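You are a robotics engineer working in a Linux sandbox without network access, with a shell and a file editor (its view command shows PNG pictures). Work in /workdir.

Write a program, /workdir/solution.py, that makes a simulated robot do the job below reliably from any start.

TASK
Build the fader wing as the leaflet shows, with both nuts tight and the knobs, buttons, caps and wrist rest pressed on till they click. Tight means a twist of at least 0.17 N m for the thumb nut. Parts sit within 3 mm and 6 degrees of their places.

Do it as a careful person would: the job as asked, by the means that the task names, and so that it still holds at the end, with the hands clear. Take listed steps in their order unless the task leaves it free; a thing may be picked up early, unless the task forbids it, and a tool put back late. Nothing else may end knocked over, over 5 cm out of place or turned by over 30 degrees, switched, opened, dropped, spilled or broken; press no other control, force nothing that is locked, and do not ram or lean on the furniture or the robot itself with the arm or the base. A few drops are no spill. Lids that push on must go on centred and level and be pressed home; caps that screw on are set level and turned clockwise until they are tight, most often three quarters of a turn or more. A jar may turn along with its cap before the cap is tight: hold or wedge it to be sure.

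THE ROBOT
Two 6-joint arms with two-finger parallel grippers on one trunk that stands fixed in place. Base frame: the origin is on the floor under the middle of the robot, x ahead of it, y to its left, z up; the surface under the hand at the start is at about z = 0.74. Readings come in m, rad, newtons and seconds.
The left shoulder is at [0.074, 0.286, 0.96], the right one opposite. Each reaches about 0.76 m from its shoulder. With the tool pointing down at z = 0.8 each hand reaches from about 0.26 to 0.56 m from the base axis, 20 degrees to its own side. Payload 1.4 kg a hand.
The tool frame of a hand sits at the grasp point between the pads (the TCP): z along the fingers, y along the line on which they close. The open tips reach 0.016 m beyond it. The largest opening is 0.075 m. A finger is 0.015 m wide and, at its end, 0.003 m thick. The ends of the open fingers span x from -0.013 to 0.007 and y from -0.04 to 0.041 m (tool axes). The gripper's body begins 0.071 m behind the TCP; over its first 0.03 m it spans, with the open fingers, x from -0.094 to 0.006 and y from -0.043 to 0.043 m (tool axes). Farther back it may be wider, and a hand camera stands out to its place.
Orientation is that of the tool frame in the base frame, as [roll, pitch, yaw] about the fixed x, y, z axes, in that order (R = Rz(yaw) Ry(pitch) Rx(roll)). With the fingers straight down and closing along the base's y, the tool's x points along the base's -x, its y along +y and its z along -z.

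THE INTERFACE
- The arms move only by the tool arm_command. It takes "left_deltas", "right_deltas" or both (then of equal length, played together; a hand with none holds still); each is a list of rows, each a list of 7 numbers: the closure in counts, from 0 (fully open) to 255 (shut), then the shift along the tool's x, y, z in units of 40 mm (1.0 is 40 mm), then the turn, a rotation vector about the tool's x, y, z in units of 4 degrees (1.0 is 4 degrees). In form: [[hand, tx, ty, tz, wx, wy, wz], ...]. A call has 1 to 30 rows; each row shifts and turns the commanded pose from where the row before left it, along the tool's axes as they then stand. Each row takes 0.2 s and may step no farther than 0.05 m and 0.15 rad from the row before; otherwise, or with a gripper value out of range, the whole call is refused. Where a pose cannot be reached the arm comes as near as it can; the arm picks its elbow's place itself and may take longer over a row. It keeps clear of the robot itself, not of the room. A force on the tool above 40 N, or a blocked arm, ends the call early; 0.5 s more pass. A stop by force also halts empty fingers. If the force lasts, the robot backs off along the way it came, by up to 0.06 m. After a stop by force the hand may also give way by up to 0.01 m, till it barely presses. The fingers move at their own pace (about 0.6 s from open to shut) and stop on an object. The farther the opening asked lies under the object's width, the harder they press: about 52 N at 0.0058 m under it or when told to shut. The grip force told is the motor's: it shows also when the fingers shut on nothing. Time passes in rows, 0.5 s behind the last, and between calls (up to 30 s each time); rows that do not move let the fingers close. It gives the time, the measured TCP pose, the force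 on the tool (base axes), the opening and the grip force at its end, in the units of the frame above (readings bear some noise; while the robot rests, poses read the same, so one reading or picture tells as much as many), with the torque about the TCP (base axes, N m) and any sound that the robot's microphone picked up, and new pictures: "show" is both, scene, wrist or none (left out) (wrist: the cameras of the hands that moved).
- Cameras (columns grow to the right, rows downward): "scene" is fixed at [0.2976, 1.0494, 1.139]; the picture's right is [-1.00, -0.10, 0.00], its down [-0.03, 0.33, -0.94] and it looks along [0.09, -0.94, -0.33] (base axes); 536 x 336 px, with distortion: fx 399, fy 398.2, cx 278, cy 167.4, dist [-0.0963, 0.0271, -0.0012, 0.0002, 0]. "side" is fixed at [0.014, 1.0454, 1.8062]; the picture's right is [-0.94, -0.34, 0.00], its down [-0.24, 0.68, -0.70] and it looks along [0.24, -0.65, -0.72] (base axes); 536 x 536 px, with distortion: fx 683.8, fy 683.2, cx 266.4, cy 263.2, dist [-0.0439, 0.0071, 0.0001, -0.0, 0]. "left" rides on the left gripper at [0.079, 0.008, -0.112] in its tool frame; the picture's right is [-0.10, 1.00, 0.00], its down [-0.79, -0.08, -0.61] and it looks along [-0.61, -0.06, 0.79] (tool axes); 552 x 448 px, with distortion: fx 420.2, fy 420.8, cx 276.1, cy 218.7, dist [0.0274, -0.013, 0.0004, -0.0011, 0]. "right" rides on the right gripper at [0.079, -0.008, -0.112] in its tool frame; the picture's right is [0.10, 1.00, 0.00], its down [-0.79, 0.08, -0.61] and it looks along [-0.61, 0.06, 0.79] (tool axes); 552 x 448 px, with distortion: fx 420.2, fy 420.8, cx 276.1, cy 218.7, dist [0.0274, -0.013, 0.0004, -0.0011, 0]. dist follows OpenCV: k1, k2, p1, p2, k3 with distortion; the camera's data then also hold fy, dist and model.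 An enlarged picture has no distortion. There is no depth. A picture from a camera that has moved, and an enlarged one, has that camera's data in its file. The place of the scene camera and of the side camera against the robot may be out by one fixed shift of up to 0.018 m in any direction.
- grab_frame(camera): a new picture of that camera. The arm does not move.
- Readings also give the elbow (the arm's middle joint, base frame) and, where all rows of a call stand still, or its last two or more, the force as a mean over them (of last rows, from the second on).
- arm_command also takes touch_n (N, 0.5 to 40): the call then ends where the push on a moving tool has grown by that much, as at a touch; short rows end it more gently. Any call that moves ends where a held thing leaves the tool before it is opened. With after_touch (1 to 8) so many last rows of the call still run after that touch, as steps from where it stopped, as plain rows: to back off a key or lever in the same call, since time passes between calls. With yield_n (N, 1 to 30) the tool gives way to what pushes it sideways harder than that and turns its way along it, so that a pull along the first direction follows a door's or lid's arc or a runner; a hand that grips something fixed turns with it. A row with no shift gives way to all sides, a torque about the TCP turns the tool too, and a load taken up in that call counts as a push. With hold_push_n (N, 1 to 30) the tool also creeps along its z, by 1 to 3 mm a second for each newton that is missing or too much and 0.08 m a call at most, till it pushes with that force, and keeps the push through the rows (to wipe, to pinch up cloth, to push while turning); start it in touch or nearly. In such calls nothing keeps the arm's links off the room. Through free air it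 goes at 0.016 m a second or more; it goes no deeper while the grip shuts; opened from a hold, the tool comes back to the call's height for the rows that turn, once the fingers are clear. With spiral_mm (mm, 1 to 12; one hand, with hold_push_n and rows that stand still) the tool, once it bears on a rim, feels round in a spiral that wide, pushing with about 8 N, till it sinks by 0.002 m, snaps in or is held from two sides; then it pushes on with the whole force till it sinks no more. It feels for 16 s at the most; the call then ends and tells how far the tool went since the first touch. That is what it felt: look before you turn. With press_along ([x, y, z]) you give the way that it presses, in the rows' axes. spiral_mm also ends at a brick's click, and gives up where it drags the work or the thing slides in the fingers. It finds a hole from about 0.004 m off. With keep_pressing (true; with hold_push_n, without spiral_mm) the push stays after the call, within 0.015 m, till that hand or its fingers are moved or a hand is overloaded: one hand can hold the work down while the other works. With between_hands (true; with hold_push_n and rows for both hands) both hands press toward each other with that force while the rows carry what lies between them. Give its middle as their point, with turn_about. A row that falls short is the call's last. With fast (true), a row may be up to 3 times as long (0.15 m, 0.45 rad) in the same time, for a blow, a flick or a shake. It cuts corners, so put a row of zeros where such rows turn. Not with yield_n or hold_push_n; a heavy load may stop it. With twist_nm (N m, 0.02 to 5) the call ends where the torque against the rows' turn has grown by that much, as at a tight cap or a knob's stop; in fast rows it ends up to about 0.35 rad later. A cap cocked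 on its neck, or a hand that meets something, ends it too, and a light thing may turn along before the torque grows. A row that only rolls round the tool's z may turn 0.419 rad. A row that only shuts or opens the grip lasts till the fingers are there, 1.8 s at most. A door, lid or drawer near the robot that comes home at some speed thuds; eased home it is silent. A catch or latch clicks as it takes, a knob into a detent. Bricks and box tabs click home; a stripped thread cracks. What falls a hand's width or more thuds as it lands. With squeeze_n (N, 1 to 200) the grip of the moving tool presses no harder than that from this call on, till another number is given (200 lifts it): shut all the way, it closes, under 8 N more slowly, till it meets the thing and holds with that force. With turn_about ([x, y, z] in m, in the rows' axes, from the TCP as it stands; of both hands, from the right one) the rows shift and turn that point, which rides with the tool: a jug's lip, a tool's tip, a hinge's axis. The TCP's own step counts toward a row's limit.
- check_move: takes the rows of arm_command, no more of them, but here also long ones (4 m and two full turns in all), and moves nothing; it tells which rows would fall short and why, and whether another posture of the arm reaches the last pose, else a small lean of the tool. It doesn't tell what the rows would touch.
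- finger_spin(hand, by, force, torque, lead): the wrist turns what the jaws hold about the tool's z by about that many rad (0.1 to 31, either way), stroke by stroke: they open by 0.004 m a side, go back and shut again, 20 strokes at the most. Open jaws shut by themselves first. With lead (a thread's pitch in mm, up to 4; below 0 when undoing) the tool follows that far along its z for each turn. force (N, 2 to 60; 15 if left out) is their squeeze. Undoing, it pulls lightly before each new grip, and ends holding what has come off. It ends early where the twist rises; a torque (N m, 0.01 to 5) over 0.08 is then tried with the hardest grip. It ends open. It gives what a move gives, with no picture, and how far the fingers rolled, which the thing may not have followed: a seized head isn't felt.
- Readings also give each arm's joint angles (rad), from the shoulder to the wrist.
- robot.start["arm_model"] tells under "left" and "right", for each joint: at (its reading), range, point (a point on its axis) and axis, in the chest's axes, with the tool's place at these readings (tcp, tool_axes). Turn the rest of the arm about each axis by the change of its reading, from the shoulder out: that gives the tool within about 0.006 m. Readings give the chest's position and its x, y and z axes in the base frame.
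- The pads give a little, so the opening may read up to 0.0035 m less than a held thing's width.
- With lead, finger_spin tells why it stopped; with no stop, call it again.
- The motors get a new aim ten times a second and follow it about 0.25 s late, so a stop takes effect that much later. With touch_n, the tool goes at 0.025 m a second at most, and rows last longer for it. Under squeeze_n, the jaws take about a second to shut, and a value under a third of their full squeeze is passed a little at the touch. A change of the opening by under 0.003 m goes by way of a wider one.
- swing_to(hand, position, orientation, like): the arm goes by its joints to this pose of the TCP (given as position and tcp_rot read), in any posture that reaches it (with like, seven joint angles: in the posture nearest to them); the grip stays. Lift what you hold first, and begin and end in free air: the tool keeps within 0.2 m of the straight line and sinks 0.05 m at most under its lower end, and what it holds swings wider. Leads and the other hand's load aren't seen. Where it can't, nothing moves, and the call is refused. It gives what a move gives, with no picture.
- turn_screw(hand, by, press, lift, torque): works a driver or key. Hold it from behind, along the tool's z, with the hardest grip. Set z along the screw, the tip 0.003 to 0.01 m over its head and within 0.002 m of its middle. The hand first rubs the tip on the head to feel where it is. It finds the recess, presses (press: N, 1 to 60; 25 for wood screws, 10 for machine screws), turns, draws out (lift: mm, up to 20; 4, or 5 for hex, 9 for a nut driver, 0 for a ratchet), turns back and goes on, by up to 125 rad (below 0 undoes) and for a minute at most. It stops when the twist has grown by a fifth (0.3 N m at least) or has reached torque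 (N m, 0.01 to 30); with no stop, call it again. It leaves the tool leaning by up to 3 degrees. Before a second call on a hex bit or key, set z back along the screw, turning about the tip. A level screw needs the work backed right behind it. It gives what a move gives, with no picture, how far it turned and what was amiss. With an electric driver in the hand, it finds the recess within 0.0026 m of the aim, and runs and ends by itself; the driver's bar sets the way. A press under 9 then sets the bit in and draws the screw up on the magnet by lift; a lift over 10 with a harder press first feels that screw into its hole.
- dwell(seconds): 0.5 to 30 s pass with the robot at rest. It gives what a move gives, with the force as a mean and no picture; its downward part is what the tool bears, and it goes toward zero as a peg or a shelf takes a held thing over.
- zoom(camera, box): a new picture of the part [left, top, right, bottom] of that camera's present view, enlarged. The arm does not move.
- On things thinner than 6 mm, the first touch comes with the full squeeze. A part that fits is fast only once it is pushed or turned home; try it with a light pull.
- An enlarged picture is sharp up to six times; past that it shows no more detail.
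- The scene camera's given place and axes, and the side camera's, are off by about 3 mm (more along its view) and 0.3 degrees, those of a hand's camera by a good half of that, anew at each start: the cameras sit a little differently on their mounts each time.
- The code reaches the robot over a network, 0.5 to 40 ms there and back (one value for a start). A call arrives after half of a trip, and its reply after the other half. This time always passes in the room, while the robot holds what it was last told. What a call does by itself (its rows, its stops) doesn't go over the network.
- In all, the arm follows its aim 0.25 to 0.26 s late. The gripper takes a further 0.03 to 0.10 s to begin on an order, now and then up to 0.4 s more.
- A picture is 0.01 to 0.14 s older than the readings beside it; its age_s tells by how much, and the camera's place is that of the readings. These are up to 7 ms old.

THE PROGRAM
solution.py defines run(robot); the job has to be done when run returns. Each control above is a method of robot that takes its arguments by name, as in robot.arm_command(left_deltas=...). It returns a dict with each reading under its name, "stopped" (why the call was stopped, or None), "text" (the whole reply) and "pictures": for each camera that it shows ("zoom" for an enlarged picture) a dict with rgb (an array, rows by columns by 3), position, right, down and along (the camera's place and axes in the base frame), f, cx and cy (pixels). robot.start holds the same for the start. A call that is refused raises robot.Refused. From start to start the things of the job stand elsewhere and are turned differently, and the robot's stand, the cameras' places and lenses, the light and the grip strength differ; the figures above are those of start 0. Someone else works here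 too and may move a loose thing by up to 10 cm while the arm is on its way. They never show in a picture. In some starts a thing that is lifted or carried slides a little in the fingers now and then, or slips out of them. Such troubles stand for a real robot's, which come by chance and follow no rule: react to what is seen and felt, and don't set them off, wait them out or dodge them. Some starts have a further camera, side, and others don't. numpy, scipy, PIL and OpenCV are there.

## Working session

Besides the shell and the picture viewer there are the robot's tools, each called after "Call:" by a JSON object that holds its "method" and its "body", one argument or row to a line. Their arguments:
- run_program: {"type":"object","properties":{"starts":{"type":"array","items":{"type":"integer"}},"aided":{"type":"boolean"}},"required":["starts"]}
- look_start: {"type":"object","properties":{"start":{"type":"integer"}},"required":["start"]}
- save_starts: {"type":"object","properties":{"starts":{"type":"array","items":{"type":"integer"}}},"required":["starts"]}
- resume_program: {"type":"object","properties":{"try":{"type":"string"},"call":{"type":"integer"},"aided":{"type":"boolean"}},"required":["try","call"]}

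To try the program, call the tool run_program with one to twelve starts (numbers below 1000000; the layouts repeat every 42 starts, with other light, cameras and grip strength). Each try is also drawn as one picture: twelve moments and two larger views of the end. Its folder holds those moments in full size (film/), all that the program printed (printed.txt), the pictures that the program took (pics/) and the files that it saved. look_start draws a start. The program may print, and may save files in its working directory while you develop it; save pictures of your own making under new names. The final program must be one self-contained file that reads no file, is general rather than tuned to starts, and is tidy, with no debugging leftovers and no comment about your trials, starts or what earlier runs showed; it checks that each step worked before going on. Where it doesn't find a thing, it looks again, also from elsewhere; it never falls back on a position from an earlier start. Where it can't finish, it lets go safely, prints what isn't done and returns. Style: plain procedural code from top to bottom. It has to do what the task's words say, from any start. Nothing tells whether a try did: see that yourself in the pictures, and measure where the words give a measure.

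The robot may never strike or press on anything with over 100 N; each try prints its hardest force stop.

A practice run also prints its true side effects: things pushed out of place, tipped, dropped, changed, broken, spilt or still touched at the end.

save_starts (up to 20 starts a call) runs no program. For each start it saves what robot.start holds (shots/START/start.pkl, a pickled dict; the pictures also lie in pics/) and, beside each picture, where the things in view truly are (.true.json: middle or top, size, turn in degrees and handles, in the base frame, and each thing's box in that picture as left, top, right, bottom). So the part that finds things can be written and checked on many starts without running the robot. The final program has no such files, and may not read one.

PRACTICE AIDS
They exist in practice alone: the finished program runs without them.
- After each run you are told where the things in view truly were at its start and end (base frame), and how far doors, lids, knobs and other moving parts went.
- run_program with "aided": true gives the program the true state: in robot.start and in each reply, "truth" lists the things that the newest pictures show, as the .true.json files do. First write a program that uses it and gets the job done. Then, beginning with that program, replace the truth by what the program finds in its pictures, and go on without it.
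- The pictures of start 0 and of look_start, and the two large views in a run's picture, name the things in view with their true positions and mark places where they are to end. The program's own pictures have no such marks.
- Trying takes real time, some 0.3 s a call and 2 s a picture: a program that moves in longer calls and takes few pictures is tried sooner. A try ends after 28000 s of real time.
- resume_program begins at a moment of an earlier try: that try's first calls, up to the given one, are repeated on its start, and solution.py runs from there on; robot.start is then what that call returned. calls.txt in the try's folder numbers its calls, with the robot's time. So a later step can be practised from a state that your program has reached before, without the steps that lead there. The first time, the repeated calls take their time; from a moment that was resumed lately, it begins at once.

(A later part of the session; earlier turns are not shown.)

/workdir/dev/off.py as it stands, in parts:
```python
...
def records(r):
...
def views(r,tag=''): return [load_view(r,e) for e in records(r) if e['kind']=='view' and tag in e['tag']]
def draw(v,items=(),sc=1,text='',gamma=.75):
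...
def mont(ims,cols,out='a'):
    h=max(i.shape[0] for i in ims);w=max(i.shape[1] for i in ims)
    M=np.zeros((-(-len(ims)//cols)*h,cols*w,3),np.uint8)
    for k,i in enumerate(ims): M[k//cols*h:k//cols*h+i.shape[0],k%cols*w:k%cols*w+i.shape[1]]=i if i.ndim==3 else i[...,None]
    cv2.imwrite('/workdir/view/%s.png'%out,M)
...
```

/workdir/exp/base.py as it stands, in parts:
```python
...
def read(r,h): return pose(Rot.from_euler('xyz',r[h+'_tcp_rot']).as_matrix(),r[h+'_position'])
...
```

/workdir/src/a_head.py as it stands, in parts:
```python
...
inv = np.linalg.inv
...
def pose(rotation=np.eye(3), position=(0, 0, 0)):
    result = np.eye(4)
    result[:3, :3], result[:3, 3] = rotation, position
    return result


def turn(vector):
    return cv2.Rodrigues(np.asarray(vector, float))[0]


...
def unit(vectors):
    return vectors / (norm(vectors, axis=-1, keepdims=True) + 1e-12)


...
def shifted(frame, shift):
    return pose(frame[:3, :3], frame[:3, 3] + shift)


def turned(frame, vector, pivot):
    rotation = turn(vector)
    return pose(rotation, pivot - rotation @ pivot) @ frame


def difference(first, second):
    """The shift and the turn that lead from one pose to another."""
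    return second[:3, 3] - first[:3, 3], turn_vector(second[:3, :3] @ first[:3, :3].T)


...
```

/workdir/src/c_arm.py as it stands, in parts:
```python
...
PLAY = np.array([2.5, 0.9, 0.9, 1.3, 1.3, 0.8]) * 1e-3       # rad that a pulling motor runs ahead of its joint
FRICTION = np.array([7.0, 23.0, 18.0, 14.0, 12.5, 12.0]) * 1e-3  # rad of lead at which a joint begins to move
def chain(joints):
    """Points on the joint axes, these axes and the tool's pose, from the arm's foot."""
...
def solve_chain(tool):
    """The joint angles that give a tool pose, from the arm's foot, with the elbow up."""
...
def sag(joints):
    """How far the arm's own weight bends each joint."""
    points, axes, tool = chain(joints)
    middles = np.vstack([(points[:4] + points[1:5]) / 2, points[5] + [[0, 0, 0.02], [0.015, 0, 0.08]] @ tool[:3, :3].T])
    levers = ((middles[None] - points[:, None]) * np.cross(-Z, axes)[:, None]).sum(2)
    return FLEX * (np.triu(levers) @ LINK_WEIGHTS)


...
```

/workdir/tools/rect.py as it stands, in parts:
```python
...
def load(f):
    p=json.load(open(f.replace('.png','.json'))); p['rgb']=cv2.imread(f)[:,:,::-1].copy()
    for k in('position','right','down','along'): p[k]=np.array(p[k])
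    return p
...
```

Call:
{"method": "run_program", "body": {
  "starts": [0],
  "aided": true
}}

```text
start 0: the program ran to its end; ended at 193 s after 102 calls; force stops 0; side effects: none; picture: runs/013_start0/film.png
truly, at the start (base frame, m): fader wing chassis middle [0.39, 0.18, 0.775], turned -90.0 degrees; face plate middle [0.425, 0.45, 0.758], turned -90.0 degrees; motor fader middle [0.475, 0.005, 0.768], turned -88.0 degrees; motor fader middle [0.465, -0.279, 0.759], turned 71.0 degrees; motor fader middle [0.579, -0.201, 0.759], turned -175.0 degrees; motor fader middle [0.474, -0.147, 0.768], turned 93.0 degrees; wrist rest middle [0.238, 0.448, 0.759], turned 88.0 degrees; fader cap middle [0.203, -0.089, 0.747], turned 30.0 degrees; mute button middle [0.377, -0.288, 0.746], turned 91.0 degrees; green knob middle [0.542, 0.066, 0.758], turned 139.0 degrees; fader cap middle [0.486, -0.195, 0.756], turned -175.0 degrees; mute button middle [0.204, 0.151, 0.746], turned 92.0 degrees; red knob middle [0.199, -0.188, 0.749], turned 101.0 degrees; fader cap middle [0.375, -0.105, 0.756], turned -82.0 degrees; mute button middle [0.535, -0.057, 0.755], turned 6.0 degrees; blue knob middle [0.204, 0.043, 0.749], turned 126.0 degrees
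truly, at the end (base frame, m): fader wing chassis middle [0.39, 0.18, 0.775], turned -90.0 degrees; face plate middle [0.425, 0.45, 0.758], turned -90.0 degrees; motor fader middle [0.363, 0.126, 0.781], turned -90.0 degrees; motor fader middle [0.465, -0.279, 0.759], turned 71.0 degrees; motor fader middle [0.579, -0.201, 0.759], turned -175.0 degrees; motor fader middle [0.474, -0.147, 0.768], turned 93.0 degrees; wrist rest middle [0.238, 0.448, 0.759], turned 88.0 degrees; fader cap middle [0.203, -0.089, 0.747], turned 30.0 degrees; mute button middle [0.377, -0.288, 0.746], turned 91.0 degrees; green knob middle [0.542, 0.066, 0.758], turned 139.0 degrees; fader cap middle [0.486, -0.195, 0.756], turned -175.0 degrees; mute button middle [0.204, 0.151, 0.746], turned 92.0 degrees; red knob middle [0.199, -0.188, 0.749], turned 101.0 degrees; fader cap middle [0.375, -0.105, 0.756], turned -82.0 degrees; mute button middle [0.535, -0.057, 0.755], turned 6.0 degrees; blue knob middle [0.489, 0.198, 0.795], turned -180.0 degrees
```

```bash
cd /workdir && grep -v "sighting\|fit_arm" runs/013*/log.txt | sed 's/lead.*//; s/  */ /g' | cut -c1-170 | head -90
```

```text
[18] == margin motor fader 0.459
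[20] seen 0.872 [ 0.2 -0.7 0.1 -2.7 -1.6 -0.5]
 .. [22] runup [-3. -0.2 -1.2 4.3 8.7 -2.1] [ 2.6 -1.3 -0.9 -5.2 -1. 1.1]
 .. [23] runup [ 1.5 0.4 1.2 -4.5 -4.6 1.9] [-0.2 2.5 -4.6 0.6 -1.9 0.6]
[24] at [-0.6 1.2 -0.7 1.8 4.4 2. ] F [-1.2, 2.1, 1.4] M [-0.03, 0.05, 0.03] w 40.000 0.100 
[25] gripped [-0.5 0.8 -0.8 1.7 4.3 2. ] F [-1.2, 1.9, 3.9] M [-0.01, 0.21, -0.03] w 15.200 51.600 
[27] held 0.891 [-0.7 -0.8 -0.4 6.6 10.6 -2.4]
[27] margin 0.894
 .. [29] runup [ -5.1 1.5 8.6 8.3 25.7 -16.9] [ 0.6 17.2 8.6 -42. -9.5 -12.1]
[30] hover 0.625 0.822 [ 1.3 -1. 0.4 -0.4 2.4 2. ] rel [ -7.7 2.9 16.7 3.6 23.6 -19.3]
 .. [31] runup [ 8.9 -4.8 1.5 -10.6 -42.9 9.3] [ 4.9 18.7 8.9 -8. 2.7 -3. ]
[32] hover 0.564 0.804 [-0.6 0.3 -0.2 -1.9 -1.6 -2.1] rel [ 11. -5.3 10.6 -8.9 -37.6 13. ]
 .. [33] runup [ 5.3 -2.6 1.7 -2.5 -24.7 10.4] [ 8.3 20. 12.2 6.6 13.3 6.5]
[34] hover 0.642 0.817 [-0.2 -0.2 -0.3 0.4 3.6 -0.5] rel [ 6.4 -2.4 10.3 -1.1 -24.9 11.6]
[35] in [ 5.7 -1.3 7.7 -7.8 -24.6 0.9] F [-2.7, -0.5, 11.7] M [0.06, -0.57, 0.11] w 15.200 51.400 
[36] F4 [ 6.6 -0.3 7.6 -10.8 -30.7 0.8] F [-1.4, -0.5, 8.9] M [-0.02, -0.35, -0.01] w 15.200 52.400 
[37] F8 [ 5.7 1.5 4.1 -9.7 -30.2 -0.2] F [-0.7, -0.9, 10.9] M [0.05, -0.22, 0.0] w 15.200 52.500 
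[38] F14 [ 5. 1.9 3.7 -9.7 -30.4 -0.5] F [-1.3, -0.6, 18.8] M [0.01, -0.5, 0.04] w 15.200 52.400 
[39] F20 [ 2.5 3.8 2. -4. -21.6 -1.1] F [-0.9, -1.2, 23.3] M [-0.01, -0.48, 0.01] w 15.200 52.100 
[40] F28 [ -0.7 5.9 -1.4 1.6 -12.8 -1.7] F [-2.5, -0.2, 30.7] M [-0.03, -0.64, 0.06] w 15.200 52.100 
[41] F0 [ 5.5 1.4 4.2 -23.5 -37.2 1.7] F [0.3, -0.3, 6.8] M [0.07, -0.05, 0.06] w 15.200 52.100 
[45] ([0.363, 0.126, 0.781], -90.0, 4, [0.759, 0.803]) [359.9 125.2 759.8]
[46] == margin mute button 0.490
[47] !! arm_command {'left hand out of reach, approached as far as the arm can': "row 18 (row 18: the arm would meet the robot's body; short by 0.019 m and 0.017 rad)"}
[48] seen 0.968 [ -0.2 -3.2 0.9 -17.1 1.3 -7.6]
[49] !! arm_command {'left hand out of reach, approached as far as the arm can': "row 1 (row 1: the arm would meet the robot's body; short by 0.025 m and 0.07 rad)"}
[50] !! arm_command {'left hand out of reach, approached as far as the arm can': "row 1 (row 1: the arm would meet the robot's body; short by 0.034 m and 0.035 rad)"}
 .. [50] runup [-8.5 10.9 78.3 43.2 40.5 5.9] [ 8.3 20. 12.2 6.6 13.3 6.5]
[51] !! arm_command {'left hand out of reach, approached as far as the arm can': "row 1 (row 1: the arm would meet the robot's body; short by 0.035 m and 0.035 rad)"}
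 .. [51] runup [-8.5 10.9 78.3 43.2 40.5 5.9] [ 8.3 20. 12.2 6.6 13.3 6.5]
[52] !! arm_command {'left hand out of reach, approached as far as the arm can': "row 1 (row 1: the arm would meet the robot's body; short by 0.026 m and 0.07 rad)"}
[52] at [-8.6 11. 82.2 43.2 40.5 5.9] F [2.1, -1.9, -0.5] M [0.04, -0.02, 0.05] w 40.300 0.200 
[53] gripped [-8.8 10.8 82.2 45.2 40.7 5. ] F [1.1, -2.1, -0.7] M [0.03, -0.02, 0.02] w 0.000 38.500 
[54] !! arm_command {'left hand out of reach, approached as far as the arm can': "row 5 (row 5: the arm would meet the robot's body; short by 0.009 m and 0.017 rad)"}
[55] held 0.084 [ 1.7 0.9 0.8 -1.1 -1.8 24. ]
[55] margin 0.039
 .. [58] runup [ -8.3 -1.5 -18.9 -8.1 53.9 -12.9] [ 9.9 -7.4 -14.5 15.5 1.1 -3.8]
[59] hover 0.268 0.818 [-0.9 1. -0.5 1.7 2.9 -0.4] rel [-13. -2.6 -9.7 -8.7 51.4 -12.4]
 .. [60] runup [-1.4 1.7 -2.4 1. 10.2 1.5] [ 5.8 -11.7 -16.7 13.8 1. -5.5]
[61] hover 0.365 0.821 [ 1.1 0. 0.2 -1. -3.4 0.1] rel [-3.4 1.9 6.3 1.1 14.2 2.8]
 .. [62] runup [-1.7 0.1 -0.5 1.9 9.6 -5.3] [ 6.9 -14.8 -14.8 7.2 1.8 -8.8]
[63] hover 0.447 0.818 [-0.1 0.1 -0.2 0.5 0.1 -0.3] rel [-2.5 1. 8.7 1.4 9.8 -4.1]
[64] in [ 2.5 0.4 6. -2.5 -9.5 0.6] F [6.2, -1.1, 1.1] M [0.02, 0.02, -0.04] w 0.000 38.800 
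[65] F4 [ 6. 0.5 2.7 -1.7 -19.2 1.3] F [3.1, -0.7, 1.4] M [0.0, 0.08, 0.02] w 0.000 38.500 
[66] F8 [ 9. 1.3 -16. 6.3 -5.6 -0.1] F [3.4, -0.5, 1.0] M [-0.02, 0.05, 0.0] w 0.000 38.500 
[67] F14 [ 12. 2.8 -51.3 21.8 13.8 1. ] F [0.9, 0.3, -0.1] M [-0.02, 0.04, -0.01] w 0.000 38.000 
[68] F20 [ 15.4 5.6 -86. 41.2 21.9 -0.5] F [-0.8, 0.0, 6.1] M [-0.01, -0.06, -0.01] w 0.000 38.200 
[69] F28 [ 15.4 6.2 -87.5 44.8 27.1 1.1] F [-2.1, -0.3, 25.6] M [-0.08, -0.09, 0.0] w 0.000 38.200 
[70] F0 [ 15.3 4.7 -86.2 42.5 29.8 -2.2] F [0.9, -0.8, 0.0] M [-0.01, 0.05, -0.02] w 0.000 38.600 
[74] ([0.204, 0.151, 0.746], 92.0, 0, [0.74, 0.753]) [453.1 235.1 785.6]
[75] == margin blue knob 0.757
[77] seen 0.365 [ 1.1 -4.9 3. -25.7 -1.5 -12.2]
 .. [79] runup [-1.7 1.5 0.9 2.3 1.6 3.9] [ 8. -9.9 -20. 5.6 1.8 -4.6]
 .. [80] runup [-0.1 -1. 1.4 -2.3 0. -3.1] [ 9.3 -7.5 -17.6 2.6 0.7 -5.8]
[81] at [ 0.2 -1.4 0.5 -6.2 -3.2 -0.7] F [-0.1, -0.7, 2.4] M [0.02, 0.05, -0.07] w 40.000 0.100 
[82] gripped [ 0.1 -1.1 0.1 -4.2 -4.2 -1.7] F [-1.3, 2.0, 4.6] M [-0.05, -0.04, -0.04] w 14.800 52.400 
[84] held 0.978 [ 3.1 -0.3 -4.7 10.3 -11.7 2.1]
[84] margin 0.165
 .. [86] runup [ 3.7 1.5 2.4 1.8 -19.1 2. ] [ 6.4 0.2 -22. 16.1 5.2 -6.4]
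[87] hover 0.857 0.802 [ 0.5 0.7 -0.5 0.2 3.1 -0.5] rel [ 3.4 0.9 17.1 2.5 -22.2 2.5]
 .. [88] runup [-0.7 -0.4 0.8 2.5 5.3 -2.8] [ 7.9 -3.5 -13. 6.6 6.3 -7.3]
[89] hover 0.984 0.825 [ 0.3 0.1 0.2 -0.9 0.1 -0.6] rel [-0.8 -0.3 14.9 4.8 5.2 -2.2]
 .. [90] runup [-2.4 0.9 -0. 5.4 8.4 -1.4] [ 8.3 -2.3 -16.8 1.9 9.3 -7.9]
[91] hover 0.984 0.819 [ 0.2 0.1 -0. 0.2 -0.2 -0.2] rel [-2.7 1.2 14.2 5.8 9.3 0.1]
[92] in [-1.9 0.1 9.8 0.3 9. -0.2] F [-1.9, 0.1, 1.4] M [0.05, 0.06, -0.03] w 14.800 52.500 
[93] F4 [-2.3 -0.3 3.6 1.3 15.7 0.7] F [1.3, -0.4, 1.4] M [-0.01, 0.03, 0.02] w 14.800 52.000 
[94] F8 [-1.8 -0.2 3.1 2.5 18.5 2.1] F [-4.5, 1.2, 6.6] M [-0.02, -0.07, -0.02] w 14.800 51.800 
[95] F14 [-2.3 -0.3 2.4 4.2 21.5 1.7] F [-3.7, 1.2, 12.9] M [-0.03, -0.11, 0.0] w 14.800 52.400 
[96] F20 [-2.3 0.2 1.5 5. 25.5 2.1] F [-5.5, 1.6, 17.5] M [-0.01, -0.16, -0.02] w 14.800 52.200 
[97] F28 [-2.9 0.8 0.8 6.8 30.5 3.2] F [-0.9, 0.0, 27.2] M [-0.04, -0.13, 0.05] w 14.800 52.200 
[98] F0 [-2. -1. 3.4 4.6 31.8 3.5] F [-3.1, -0.2, 0.4] M [-0.02, -0.07, 0.02] w 14.800 52.100 
[102] ([0.489, 0.198, 0.795], -180.0, 0, [0.785, 0.804]) [490.1 198.8 785.4]
```

```bash
cd /workdir && cat > /tmp/a.py <<'EOF'
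exec(open('/workdir/dev/off.py').read())
R=records('013')
print({k for e in R if e['kind']=='call' for k in e['r']})
V={v['n']:v for v in views('013')}
mont([draw(V[n]) for n in(27,30,45,84,91,102)],3)
EOF
python /tmp/a.py
```

```text
{'right_position', 'left_gripper_width', 'left hand out of reach, approached as far as the arm can', 'stopped', 'left_moment', "left joints allow a turn about the tool's z of", 'left_tcp_rot', 'right_joint angles', 'left_elbow', 'right_elbow', 'text', 'right_tcp_rot', 'right_gripper_width', 'right_ft_force', 'left_grip_force', 'left_ft_force', 'right_moment', 'time_s', 'left_mean force', "right joints allow a turn about the tool's z of", 'left_joint angles', 'chest axes', 'right_grip_force', 'right_mean force', 'left_position', 'chest position'}
```

View /workdir/view/a.png

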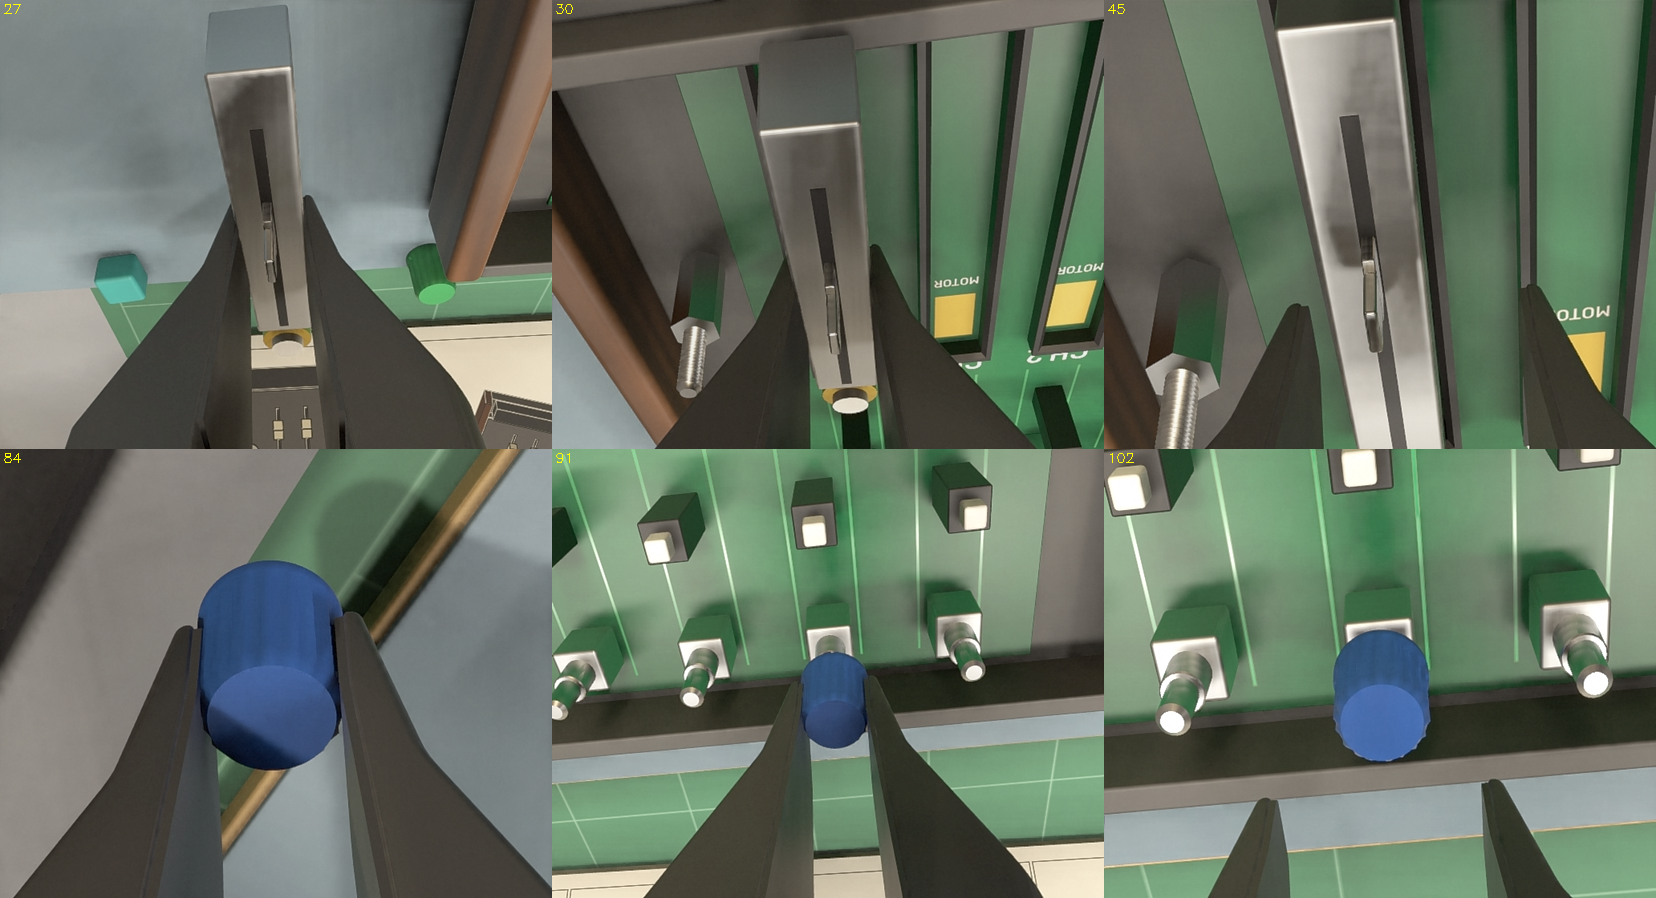

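```bash
cd /workdir && cat > /tmp/a.py <<'EOF'
exec(open('/workdir/dev/off.py').read())
D=pickle.load(open('exp/cal.pkl','rb'))
def rot(ax,a): return turn(ax*a)
def model(e,p,foot,Mo):
    q=e['q']+p['off']+e['sag']*(1+p['flex'])-e['lost']*(1+p['play'])+p['gain']*(e['q']-[0,.4,1.4,1.2,0,0])
    pts,ax,T=chain(q); d=unit(np.diff(pts,axis=0)[:4])
    T=shifted(T,p['len']@d+p['lat'][0]*ax[1])
    return pose(turn(np.r_[p['tilt'],0]),foot+np.r_[p['xy'],p['z']])@T@Mo@pose(turn(p['mr']),p['mp'])
SP=dict(off=[.05]*6,mp=[.002]*3,mr=[.004]*3,xy=[.01]*2,z=[.005],tilt=[.01]*2,len=[.005]*4,lat=[.005],flex=[1]*6,play=[.5],gain=[.02]*6)
def fit(key,use):
    s,h=key; foot=np.array([.06,.3 if h=='left' else -.3,.96]); E=[e for e in D[key] if e['sc']>.7 and e['tag'] in('ch',)]
    for e in E:
        e['q']=solve_chain(shifted(e['tool'],-foot)); e['sag']=sag(e['q']); e['err']=solve_chain(shifted(e['cmd'],-foot))-e['q']
    m=np.mean([e['err'] for e in E],0)
    for e in E: e['lost']=PLAY*np.tanh(2.5*(e['err']-m)/FRICTION)
    Mo=inv(E[0]['tool'])@E[0]['cam']; use=['off','mp','mr']+use; sp=np.concatenate([SP[k] for k in use])
    def un(x):
        p={k:np.zeros(len(v)) for k,v in SP.items()}; i=0
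        for k in use: p[k]=(x*sp)[i:i+len(SP[k])]; i+=len(SP[k])
        return p
    def res(x):
        p=un(x); return np.r_[x,(np.array([difference(e['C'],model(e,p,foot,Mo)@e['M']) for e in E])/[[.5e-3],[.003]]).ravel()]
    r=least_squares(res,np.zeros(len(sp)),method='lm'); p=un(r.x)
    print(key,'%.0f/%d'%(2*r.cost,6*len(E)),*['%s%s'%(k,(p[k]*1000).round().astype(int)) for k in use if k not in('mp','mr')])
for use in([],['xy'],['tilt','z'],['len','lat'],['xy','tilt','z','len','lat'],['flex','gain']):
    print(use)
    for key in [(0,'left'),(13,'left'),(16,'left'),(0,'right'),(16,'right')]: fit(key,use)
EOF
python /tmp/a.py
```

```text
[]
(0, 'left') 830/150 off[-15 -50  48 -73 -15  12]
(13, 'left') 364/156 off[ 11 -28   1  -4  24  14]
(16, 'left') 188/156 off[ 14 -19  -7   9  25  -5]
(0, 'right') 252/96 off[ -1  -2 -28  45  52   7]
(16, 'right') 203/96 off[ 10 -19  -1 -14  27 -13]
['xy']
(0, 'left') 133/150 off[ -3 -28   3 -54 -17  24] xy[-11  -2]
(13, 'left') 322/156 off[  8 -33  11  -7  25  12] xy[2 1]
(16, 'left') 151/156 off[  9 -23   0   7  25 -10] xy[2 2]
(0, 'right') 162/96 off[  2  -6 -15  41  53  10] xy[4 2]
(16, 'right') 166/96 off[  0 -18  -3 -11  26 -21] xy[-4  4]
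['tilt', 'z']
(0, 'left') 666/150 off[-16 -63  41 -63  -8  10] tilt[13  6] z[-3]
(13, 'left') 257/156 off[11 -8  1 -5 22 15] tilt[ -2 -19] z[-2]
(16, 'left') 140/156 off[ 13  -8 -12  15  27  -6] tilt[  0 -13] z[-4]
(0, 'right') 232/96 off[ -1  -9 -23  40  49   9] tilt[-10   1] z[3]
(16, 'right') 91/96 off[ 12 -18  -2 -12  18  -6] tilt[ -9 -15] z[-2]
['len', 'lat']
(0, 'left') 244/150 off[-13 -29   7 -58 -17  14] len[-9  1 -1  9] lat[-2]
(13, 'left') 318/156 off[ 10 -29   8  -9  25  14] len[ 1  1  0 -2] lat[1]
(16, 'left') 162/156 off[ 12 -22  -3   9  25  -7] len[0 0 1 0] lat[1]
(0, 'right') 167/96 off[  0  -9 -17  44  52   8] len[ 3 -1  1 -1] lat[-1]
(16, 'right') 174/96 off[  6 -24  -1  -8  27 -17] len[-1  0  1  3] lat[3]
['xy', 'tilt', 'z', 'len', 'lat']
(0, 'left') 90/150 off[ -4 -17   5 -56 -15  22] xy[-12  -3] tilt[  0 -12] z[1] len[1 0 0 2] lat[1]
(13, 'left') 246/156 off[ 11 -12   7  -8  21  15] xy[0 1] tilt[ -3 -17] z[-2] len[1 1 0 0] lat[-1]
(16, 'left') 104/156 off[  7 -15  -4  11  29 -12] xy[2 2] tilt[  3 -11] z[-2] len[-1  0  1  1] lat[1]
(0, 'right') 100/96 off[ 11 -14 -11  42  46  21] xy[7 1] tilt[-10  -9] z[-1] len[ 0 -1  1  0] lat[-1]
(16, 'right') 60/96 off[  9 -20   3 -10  18  -8] xy[1 4] tilt[ -8 -17] z[0] len[-4  0  1  5] lat[0]
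['flex', 'gain']
(0, 'left') 367/150 off[-13 -54  59 -75 -15  11] flex[   0  -86 -721  641 1484    0] gain[12 22  5 16  4  0]
(13, 'left') 278/156 off[ 11 -23   1  -9  24  15] flex[   0   13  227   75 -462    0] gain[-6 -3  1  3  6  0]
(16, 'left') 151/156 off[ 13 -18  -3   8  24  -5] flex[   0  221 -616  144  471    0] gain[-3 -6  2  4  5  0]
(0, 'right') 140/96 off[  8  29 -45  53  53   7] flex[   0 -756  -53 -519 -917    0] gain[-11   2   6   2  -3   1]
(16, 'right') 186/96 off[ 13  -9  -8 -12  27 -13] flex[   0 -360  403 -203  464    0] gain[-4  2  3  4  1  0]
```

```bash
cd /workdir && python - <<'EOF'
s=open('/tmp/a.py').read()
s=s.replace("""    T=shifted(T,p['len']""","""    R5=T[:3,:3]@turn(-Z*q[5]); R4=R5@turn(-X*q[4])
    T=shifted(T,-p['lam'][0]*(T-chain(q-p['off'])[2])[:3,3])
    T=shifted(T,R5@p['t5']+R4@p['t4']); T=turned(T,R5@p['r5']+R4@p['r4']+d[2]*p['tw'][0]+d[1]*p['tw'][1],pts[5]); T=turned(T,p['rw'],T[:3,3])
    T=shifted(T,p['len']""").replace("gain=[.02]*6","gain=[.02]*6,lam=[1.],t5=[.01]*3,t4=[.01]*3,r5=[1e-4,.05,1e-4],r4=[1e-4,1e-4,.05],rw=[.05]*3,tw=[.02]*2,rad=[.02]").replace("p['lat'][0]*ax[1]","p['lat'][0]*ax[1]+p['rad'][0]*d[0]")
s=s[:s.index('for use in(')]+"""for use in(['rad','lat'],['r5','r4'],['t5'],['t4'],['rw'],['lam']):
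    print(use)
    for key in [(0,'left'),(13,'left'),(16,'left'),(0,'right'),(16,'right')]: fit(key,use)
"""
open('/tmp/a.py','w').write(s)
EOF
python /tmp/a.py
```

```text
['rad', 'lat']
(0, 'left') 426/150 off[-12 -21  12 -69 -18  16] rad[-9] lat[-2]
(13, 'left') 355/156 off[  9 -31   5  -4  25  13] rad[1] lat[1]
(16, 'left') 167/156 off[ 12 -23  -2   9  25  -7] rad[1] lat[1]
(0, 'right') 172/96 off[  0  -9 -16  44  52   8] rad[4] lat[-1]
(16, 'right') 184/96 off[  6 -20   0 -13  27 -16] rad[1] lat[2]
['r5', 'r4']
(0, 'left') 786/150 off[-17 -48  48 -65 -16  17] r5[  0 -10   0] r4[ 0  0 -6]
(13, 'left') 356/156 off[ 11 -28   2  -8  24  13] r5[0 5 0] r4[0 0 1]
(16, 'left') 186/156 off[ 14 -19  -7   7  25  -6] r5[0 2 0] r4[0 0 1]
(0, 'right') 245/96 off[ -2  -1 -29  40  52   7] r5[0 6 0] r4[0 0 0]
(16, 'right') 190/96 off[ 11 -19  -2 -12  28 -16] r5[ 0 -1  0] r4[0 0 4]
['t5']
(0, 'left') 508/150 off[-12 -20  12 -70 -18  15] t5[ 9 -2 -6]
(13, 'left') 356/156 off[ 10 -33   8  -4  24  14] t5[-2  0  0]
(16, 'left') 176/156 off[ 14 -24  -1   9  24  -5] t5[-2  0  2]
(0, 'right') 155/96 off[ -4  -9 -12  41  55   4] t5[-4  3  4]
(16, 'right') 102/96 off[  6 -20   1 -15  32 -17] t5[ 0  5 -1]
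['t4']
(0, 'left') 436/150 off[-13 -29  11 -60 -16  14] t4[ 8 -2  6]
(13, 'left') 325/156 off[ 10 -28   6  -8  24  14] t4[-1  1 -3]
(16, 'left') 174/156 off[ 12 -24  -1   9  25  -6] t4[-2  1  0]
(0, 'right') 182/96 off[  0 -11 -16  46  52   7] t4[-4 -1  2]
(16, 'right') 175/96 off[  5 -25  -2  -8  26 -17] t4[0 3 3]
['rw']
(0, 'left') 740/150 off[-18 -41  41 -66 -16  22] rw[-3 -9 14]
(13, 'left') 334/156 off[ 10 -21  -5   3  22  16] rw[-3 -8  3]
(16, 'left') 174/156 off[ 15 -20  -6   9  28 -10] rw[ 4 -1 -6]
(0, 'right') 148/96 off[ -4 -10 -17  31  40  19] rw[-22  -5  11]
(16, 'right') 127/96 off[  8 -21   2 -17  13  -6] rw[-15 -13   2]
['lam']
(0, 'left') 692/150 off[-19 -47  40 -70 -15   9] lam[301]
(13, 'left') 363/156 off[ 10 -28   3  -6  24  14] lam[-75]
(16, 'left') 176/156 off[ 13 -18  -3   4  24  -6] lam[-224]
(0, 'right') 212/96 off[ -3  -4 -33  52  55   5] lam[221]
(16, 'right') 201/96 off[ 10 -20  -2 -13  27 -13] lam[54]
```

```bash
cd /workdir && wc -l src/* dev/* tools/* && cat src/a_head.py src/b_shapes.py
```

```text
   74 src/a_head.py
   92 src/b_shapes.py
  150 src/c_arm.py
  164 src/d_vision.py
   83 src/e_moves.py
   24 dev/hooks.py
   63 dev/off.py
   10 dev/x0.py
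   40 dev/x1.py
   15 dev/x2.py
   35 dev/x3.py
    5 tools/build.sh
   32 tools/dry.py
    3 tools/ls.py
   16 tools/mont.py
   21 tools/rect.py
  827 total
"""Builds the fader wing with two soft arms and their hand cameras.

Poses are 4 x 4 matrices in the base frame, in metres; the shapes of things are given in millimetres.
"""
import itertools

import cv2
import numpy as np
from scipy.optimize import least_squares
from scipy.spatial import ConvexHull
from scipy.spatial.transform import Rotation

MM = 0.001
DEGREE = np.pi / 180
X, Y, Z = np.eye(3)
inv = np.linalg.inv
norm = np.linalg.norm


# ---------------------------------------------------------------- geometry

def pose(rotation=np.eye(3), position=(0, 0, 0)):
    result = np.eye(4)
    result[:3, :3], result[:3, 3] = rotation, position
    return result


def turn(vector):
    return cv2.Rodrigues(np.asarray(vector, float))[0]


def turn_vector(rotation):
    return Rotation.from_matrix(rotation).as_rotvec()


def unit(vectors):
    return vectors / (norm(vectors, axis=-1, keepdims=True) + 1e-12)


def carry(frame, points):
    return points @ frame[:3, :3].T + frame[:3, 3]


def shifted(frame, shift):
    return pose(frame[:3, :3], frame[:3, 3] + shift)


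def turned(frame, vector, pivot):
    rotation = turn(vector)
    return pose(rotation, pivot - rotation @ pivot) @ frame


def difference(first, second):
    """The shift and the turn that lead from one pose to another."""
    return second[:3, 3] - first[:3, 3], turn_vector(second[:3, :3] @ first[:3, :3].T)


def straight(first, second, step, angle=0.1):
    """Evenly spaced poses after the first, up to the second."""
    shift, vector = difference(first, second)
    count = int(max(norm(shift) / step, norm(vector) / angle)) + 1
    return [pose(turn(vector * share) @ first[:3, :3], first[:3, 3] + shift * share)
            for share in np.arange(1, count + 1) / count]


def heading(vector):
    return np.arctan2(vector[1], vector[0])


def pointing_down(yaw, pitch=0.0, roll=0.0):
    """Tool axes with the camera looking toward yaw; pitch lowers the camera's side of the hand."""
    return turn(Z * yaw) @ turn(Y * (np.pi - pitch)) @ turn(X * roll)


# ---------------------------------------------------------------- shapes, as sets of convex solids

CHANNELS = (54, 18, -18, -54)


def block(xs, ys, zs):
    return np.array(list(itertools.product(xs, ys, zs)), float)


def post(x, y, half, zs):
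    return block((x - half, x + half), (y - half, y + half), zs)


def lathe(profile, x=0.0, y=0.0, sides=24):
    angles = np.arange(sides) * 2 * np.pi / sides
    return np.vstack([np.c_[x + radius * np.cos(angles), y + radius * np.sin(angles), np.full(sides, z)]
                      for radius, z in profile])


def rounded(corners, radius):
    angles = np.radians([0, 30, 60, 90])
    ball = np.array([[np.cos(a) * np.cos(b), np.sin(a) * np.cos(b), np.sin(b)] for a in angles for b in angles])
    return np.vstack([corner + np.sign(corner - corners.mean(0)) * radius * (ball - 1) for corner in corners])


def patch(xs, ys, z):
    """A rectangle drawn on a surface that faces up."""
    return block(xs, ys, [z])[[0, 2, 3, 1]]


def make_shape(solids, marks=()):
    """Lists the edges and the faces of convex solids, and the edges of flat marks drawn on them."""
    ends, sides, planes = [], [], []
    index, base = [], 0  #dev
    for solid in solids:
        hull = ConvexHull(solid)
        planes.append(np.unique(hull.equations.round(5), axis=0) * [1, 1, 1, MM])
        for k in range(3):
            normals = np.stack([hull.equations[:, :3], hull.equations[hull.neighbors[:, k], :3]], axis=1)
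            real = (hull.neighbors[:, k] > np.arange(len(normals))) & (normals.prod(1).sum(1) < 0.9999)
            ends.append(solid[hull.simplices[real][:, [k - 1, k - 2]]])
            sides.append(normals[real])
            index.append(hull.simplices[real][:, [k - 1, k - 2]] + base)  #dev
        base += len(solid)  #dev
    for mark in marks:
        ends.append(np.stack([mark, np.roll(mark, 1, axis=0)], axis=1))
        sides.append(np.broadcast_to(unit(np.cross(mark[1] - mark[0], mark[2] - mark[1])), ends[-1].shape))
        index.append(np.c_[np.arange(len(mark)), np.roll(np.arange(len(mark)), 1)] + base); base += len(mark)  #dev
    sides = np.vstack(sides)
    return {"solids": solids, "ends": np.vstack(ends) * MM, "sides": sides, "sharp": np.isin(sides.prod(1).sum(1) // 0.75, (-2, -1, 0)) | (sides.prod(1).sum(1) > 0.9999),
            "index": np.vstack(index),  #dev
            "planes": np.vstack(planes).astype(np.float32), "first_planes": np.cumsum([0, *map(len, planes[:-1])])}


def finger_solids(opening, margin=0.0):
    """The two fingers and their slides, in the tool's frame."""
    solids = [block((-95, 7 + margin), (-43 - margin, 43 + margin), (-90, -57 + margin))]
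    sections = ((-5, 2, 16 + margin), (-28, 6.5, -8), (-48, 17, -30), (-95, 27, -51), (-95, 28, -68))
    for side in (1, -1):
        rings = [block((heel - margin, 7 + margin), side * (opening / 2 + np.array([-margin, thick + margin])), [z])
                 for heel, thick, z in sections]
        solids += [np.vstack(pair) for pair in zip(rings, rings[1:])]
    return solids


def chassis_solids():
    solids = [block((-90.3, 119.2), (-106.7, 106.7), (0, 8.9)), block((-88.8, 116.6), (-79.8, 79.8), (8.9, 10.7)),
              block((-125, -95.8), (-106.7, 106.7), (0, 20.3)), block((-95.8, -90.3), (-106.7, 106.7), (0, 32.5)),
              block((119.2, 125), (-106.7, 106.7), (0, 32.5))]
    for side in (1, -1):
        solids += [rounded(block((-125, 125), (106.7 * side, 119.2 * side), (0, 35.5)), 3.4),
                   lathe([(6.55, 8.9), (6.55, 33.3)], -20, 90 * side, 6),
                   lathe([(2.9, 33.3), (2.9, 50.7), (1.5, 52)], -20, 90 * side, 12),
                   lathe([(2.9, 20.3), (2.9, 28.9), (1.5, 30.4)], -111.2, 60 * side, 12)]
    for y in CHANNELS:
        solids += [block((-89.4, 28.2), (y + 8.3 * side, y + 11.3 * side), (10.7, 16.2)) for side in (1, -1)]
        solids += [block(xs, (y - 11.3, y + 11.3), (10.7, 16.2)) for xs in ((-89.4, -86.4), (25.2, 28.2))]
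        solids += [post(63, y, 4.8, (10.7, 36.4)), post(63, y, 2.4, (36.4, 43)), post(99, y, 6.2, (10.7, 27.1)),
                   lathe([(3.9, 27.1), (3.9, 35.5)], 99, y, 12), lathe([(2.9, 35.5), (2.9, 46.8), (1.5, 48.3)], 99, y, 12)]
    return solids


CHASSIS = make_shape(chassis_solids(), [patch((1.7, 22), (y - 6.2, y + 6.2), 10.8) for y in CHANNELS])
FADER = make_shape([block((-55, 33.1), (-7.7, 7.7), (0, 21.5)), block((33.1, 55), (-7.7, 7.7), (0, 3.8)),
                    lathe([(7.8, 3.8), (7.8, 17.7)], 45.6), lathe([(5, 17.7), (5, 21.2)], 45.6),
                    block((-20.2, -10.2), (-1.2, 1.2), (21.5, 26.8)), block((-18.7, -11.7), (-1, 1), (26.8, 36.8))],
                   [patch((-42.1, 30.5), (-1.33, 1.33), 21.6)])
CAP = make_shape([rounded(block((-12, 12), (-6.5, 6.5), (0, 14.1)), 1.5)], [patch((-1.05, 1.05), (-6.1, 6.1), 14.25)])
BUTTON = make_shape([rounded(post(0, 0, 8, (0, 13.1)), 1.7)])
KNOB = make_shape([lathe([(8.2, 0), (7.5, 17.3), (6.5, 19)])])
```

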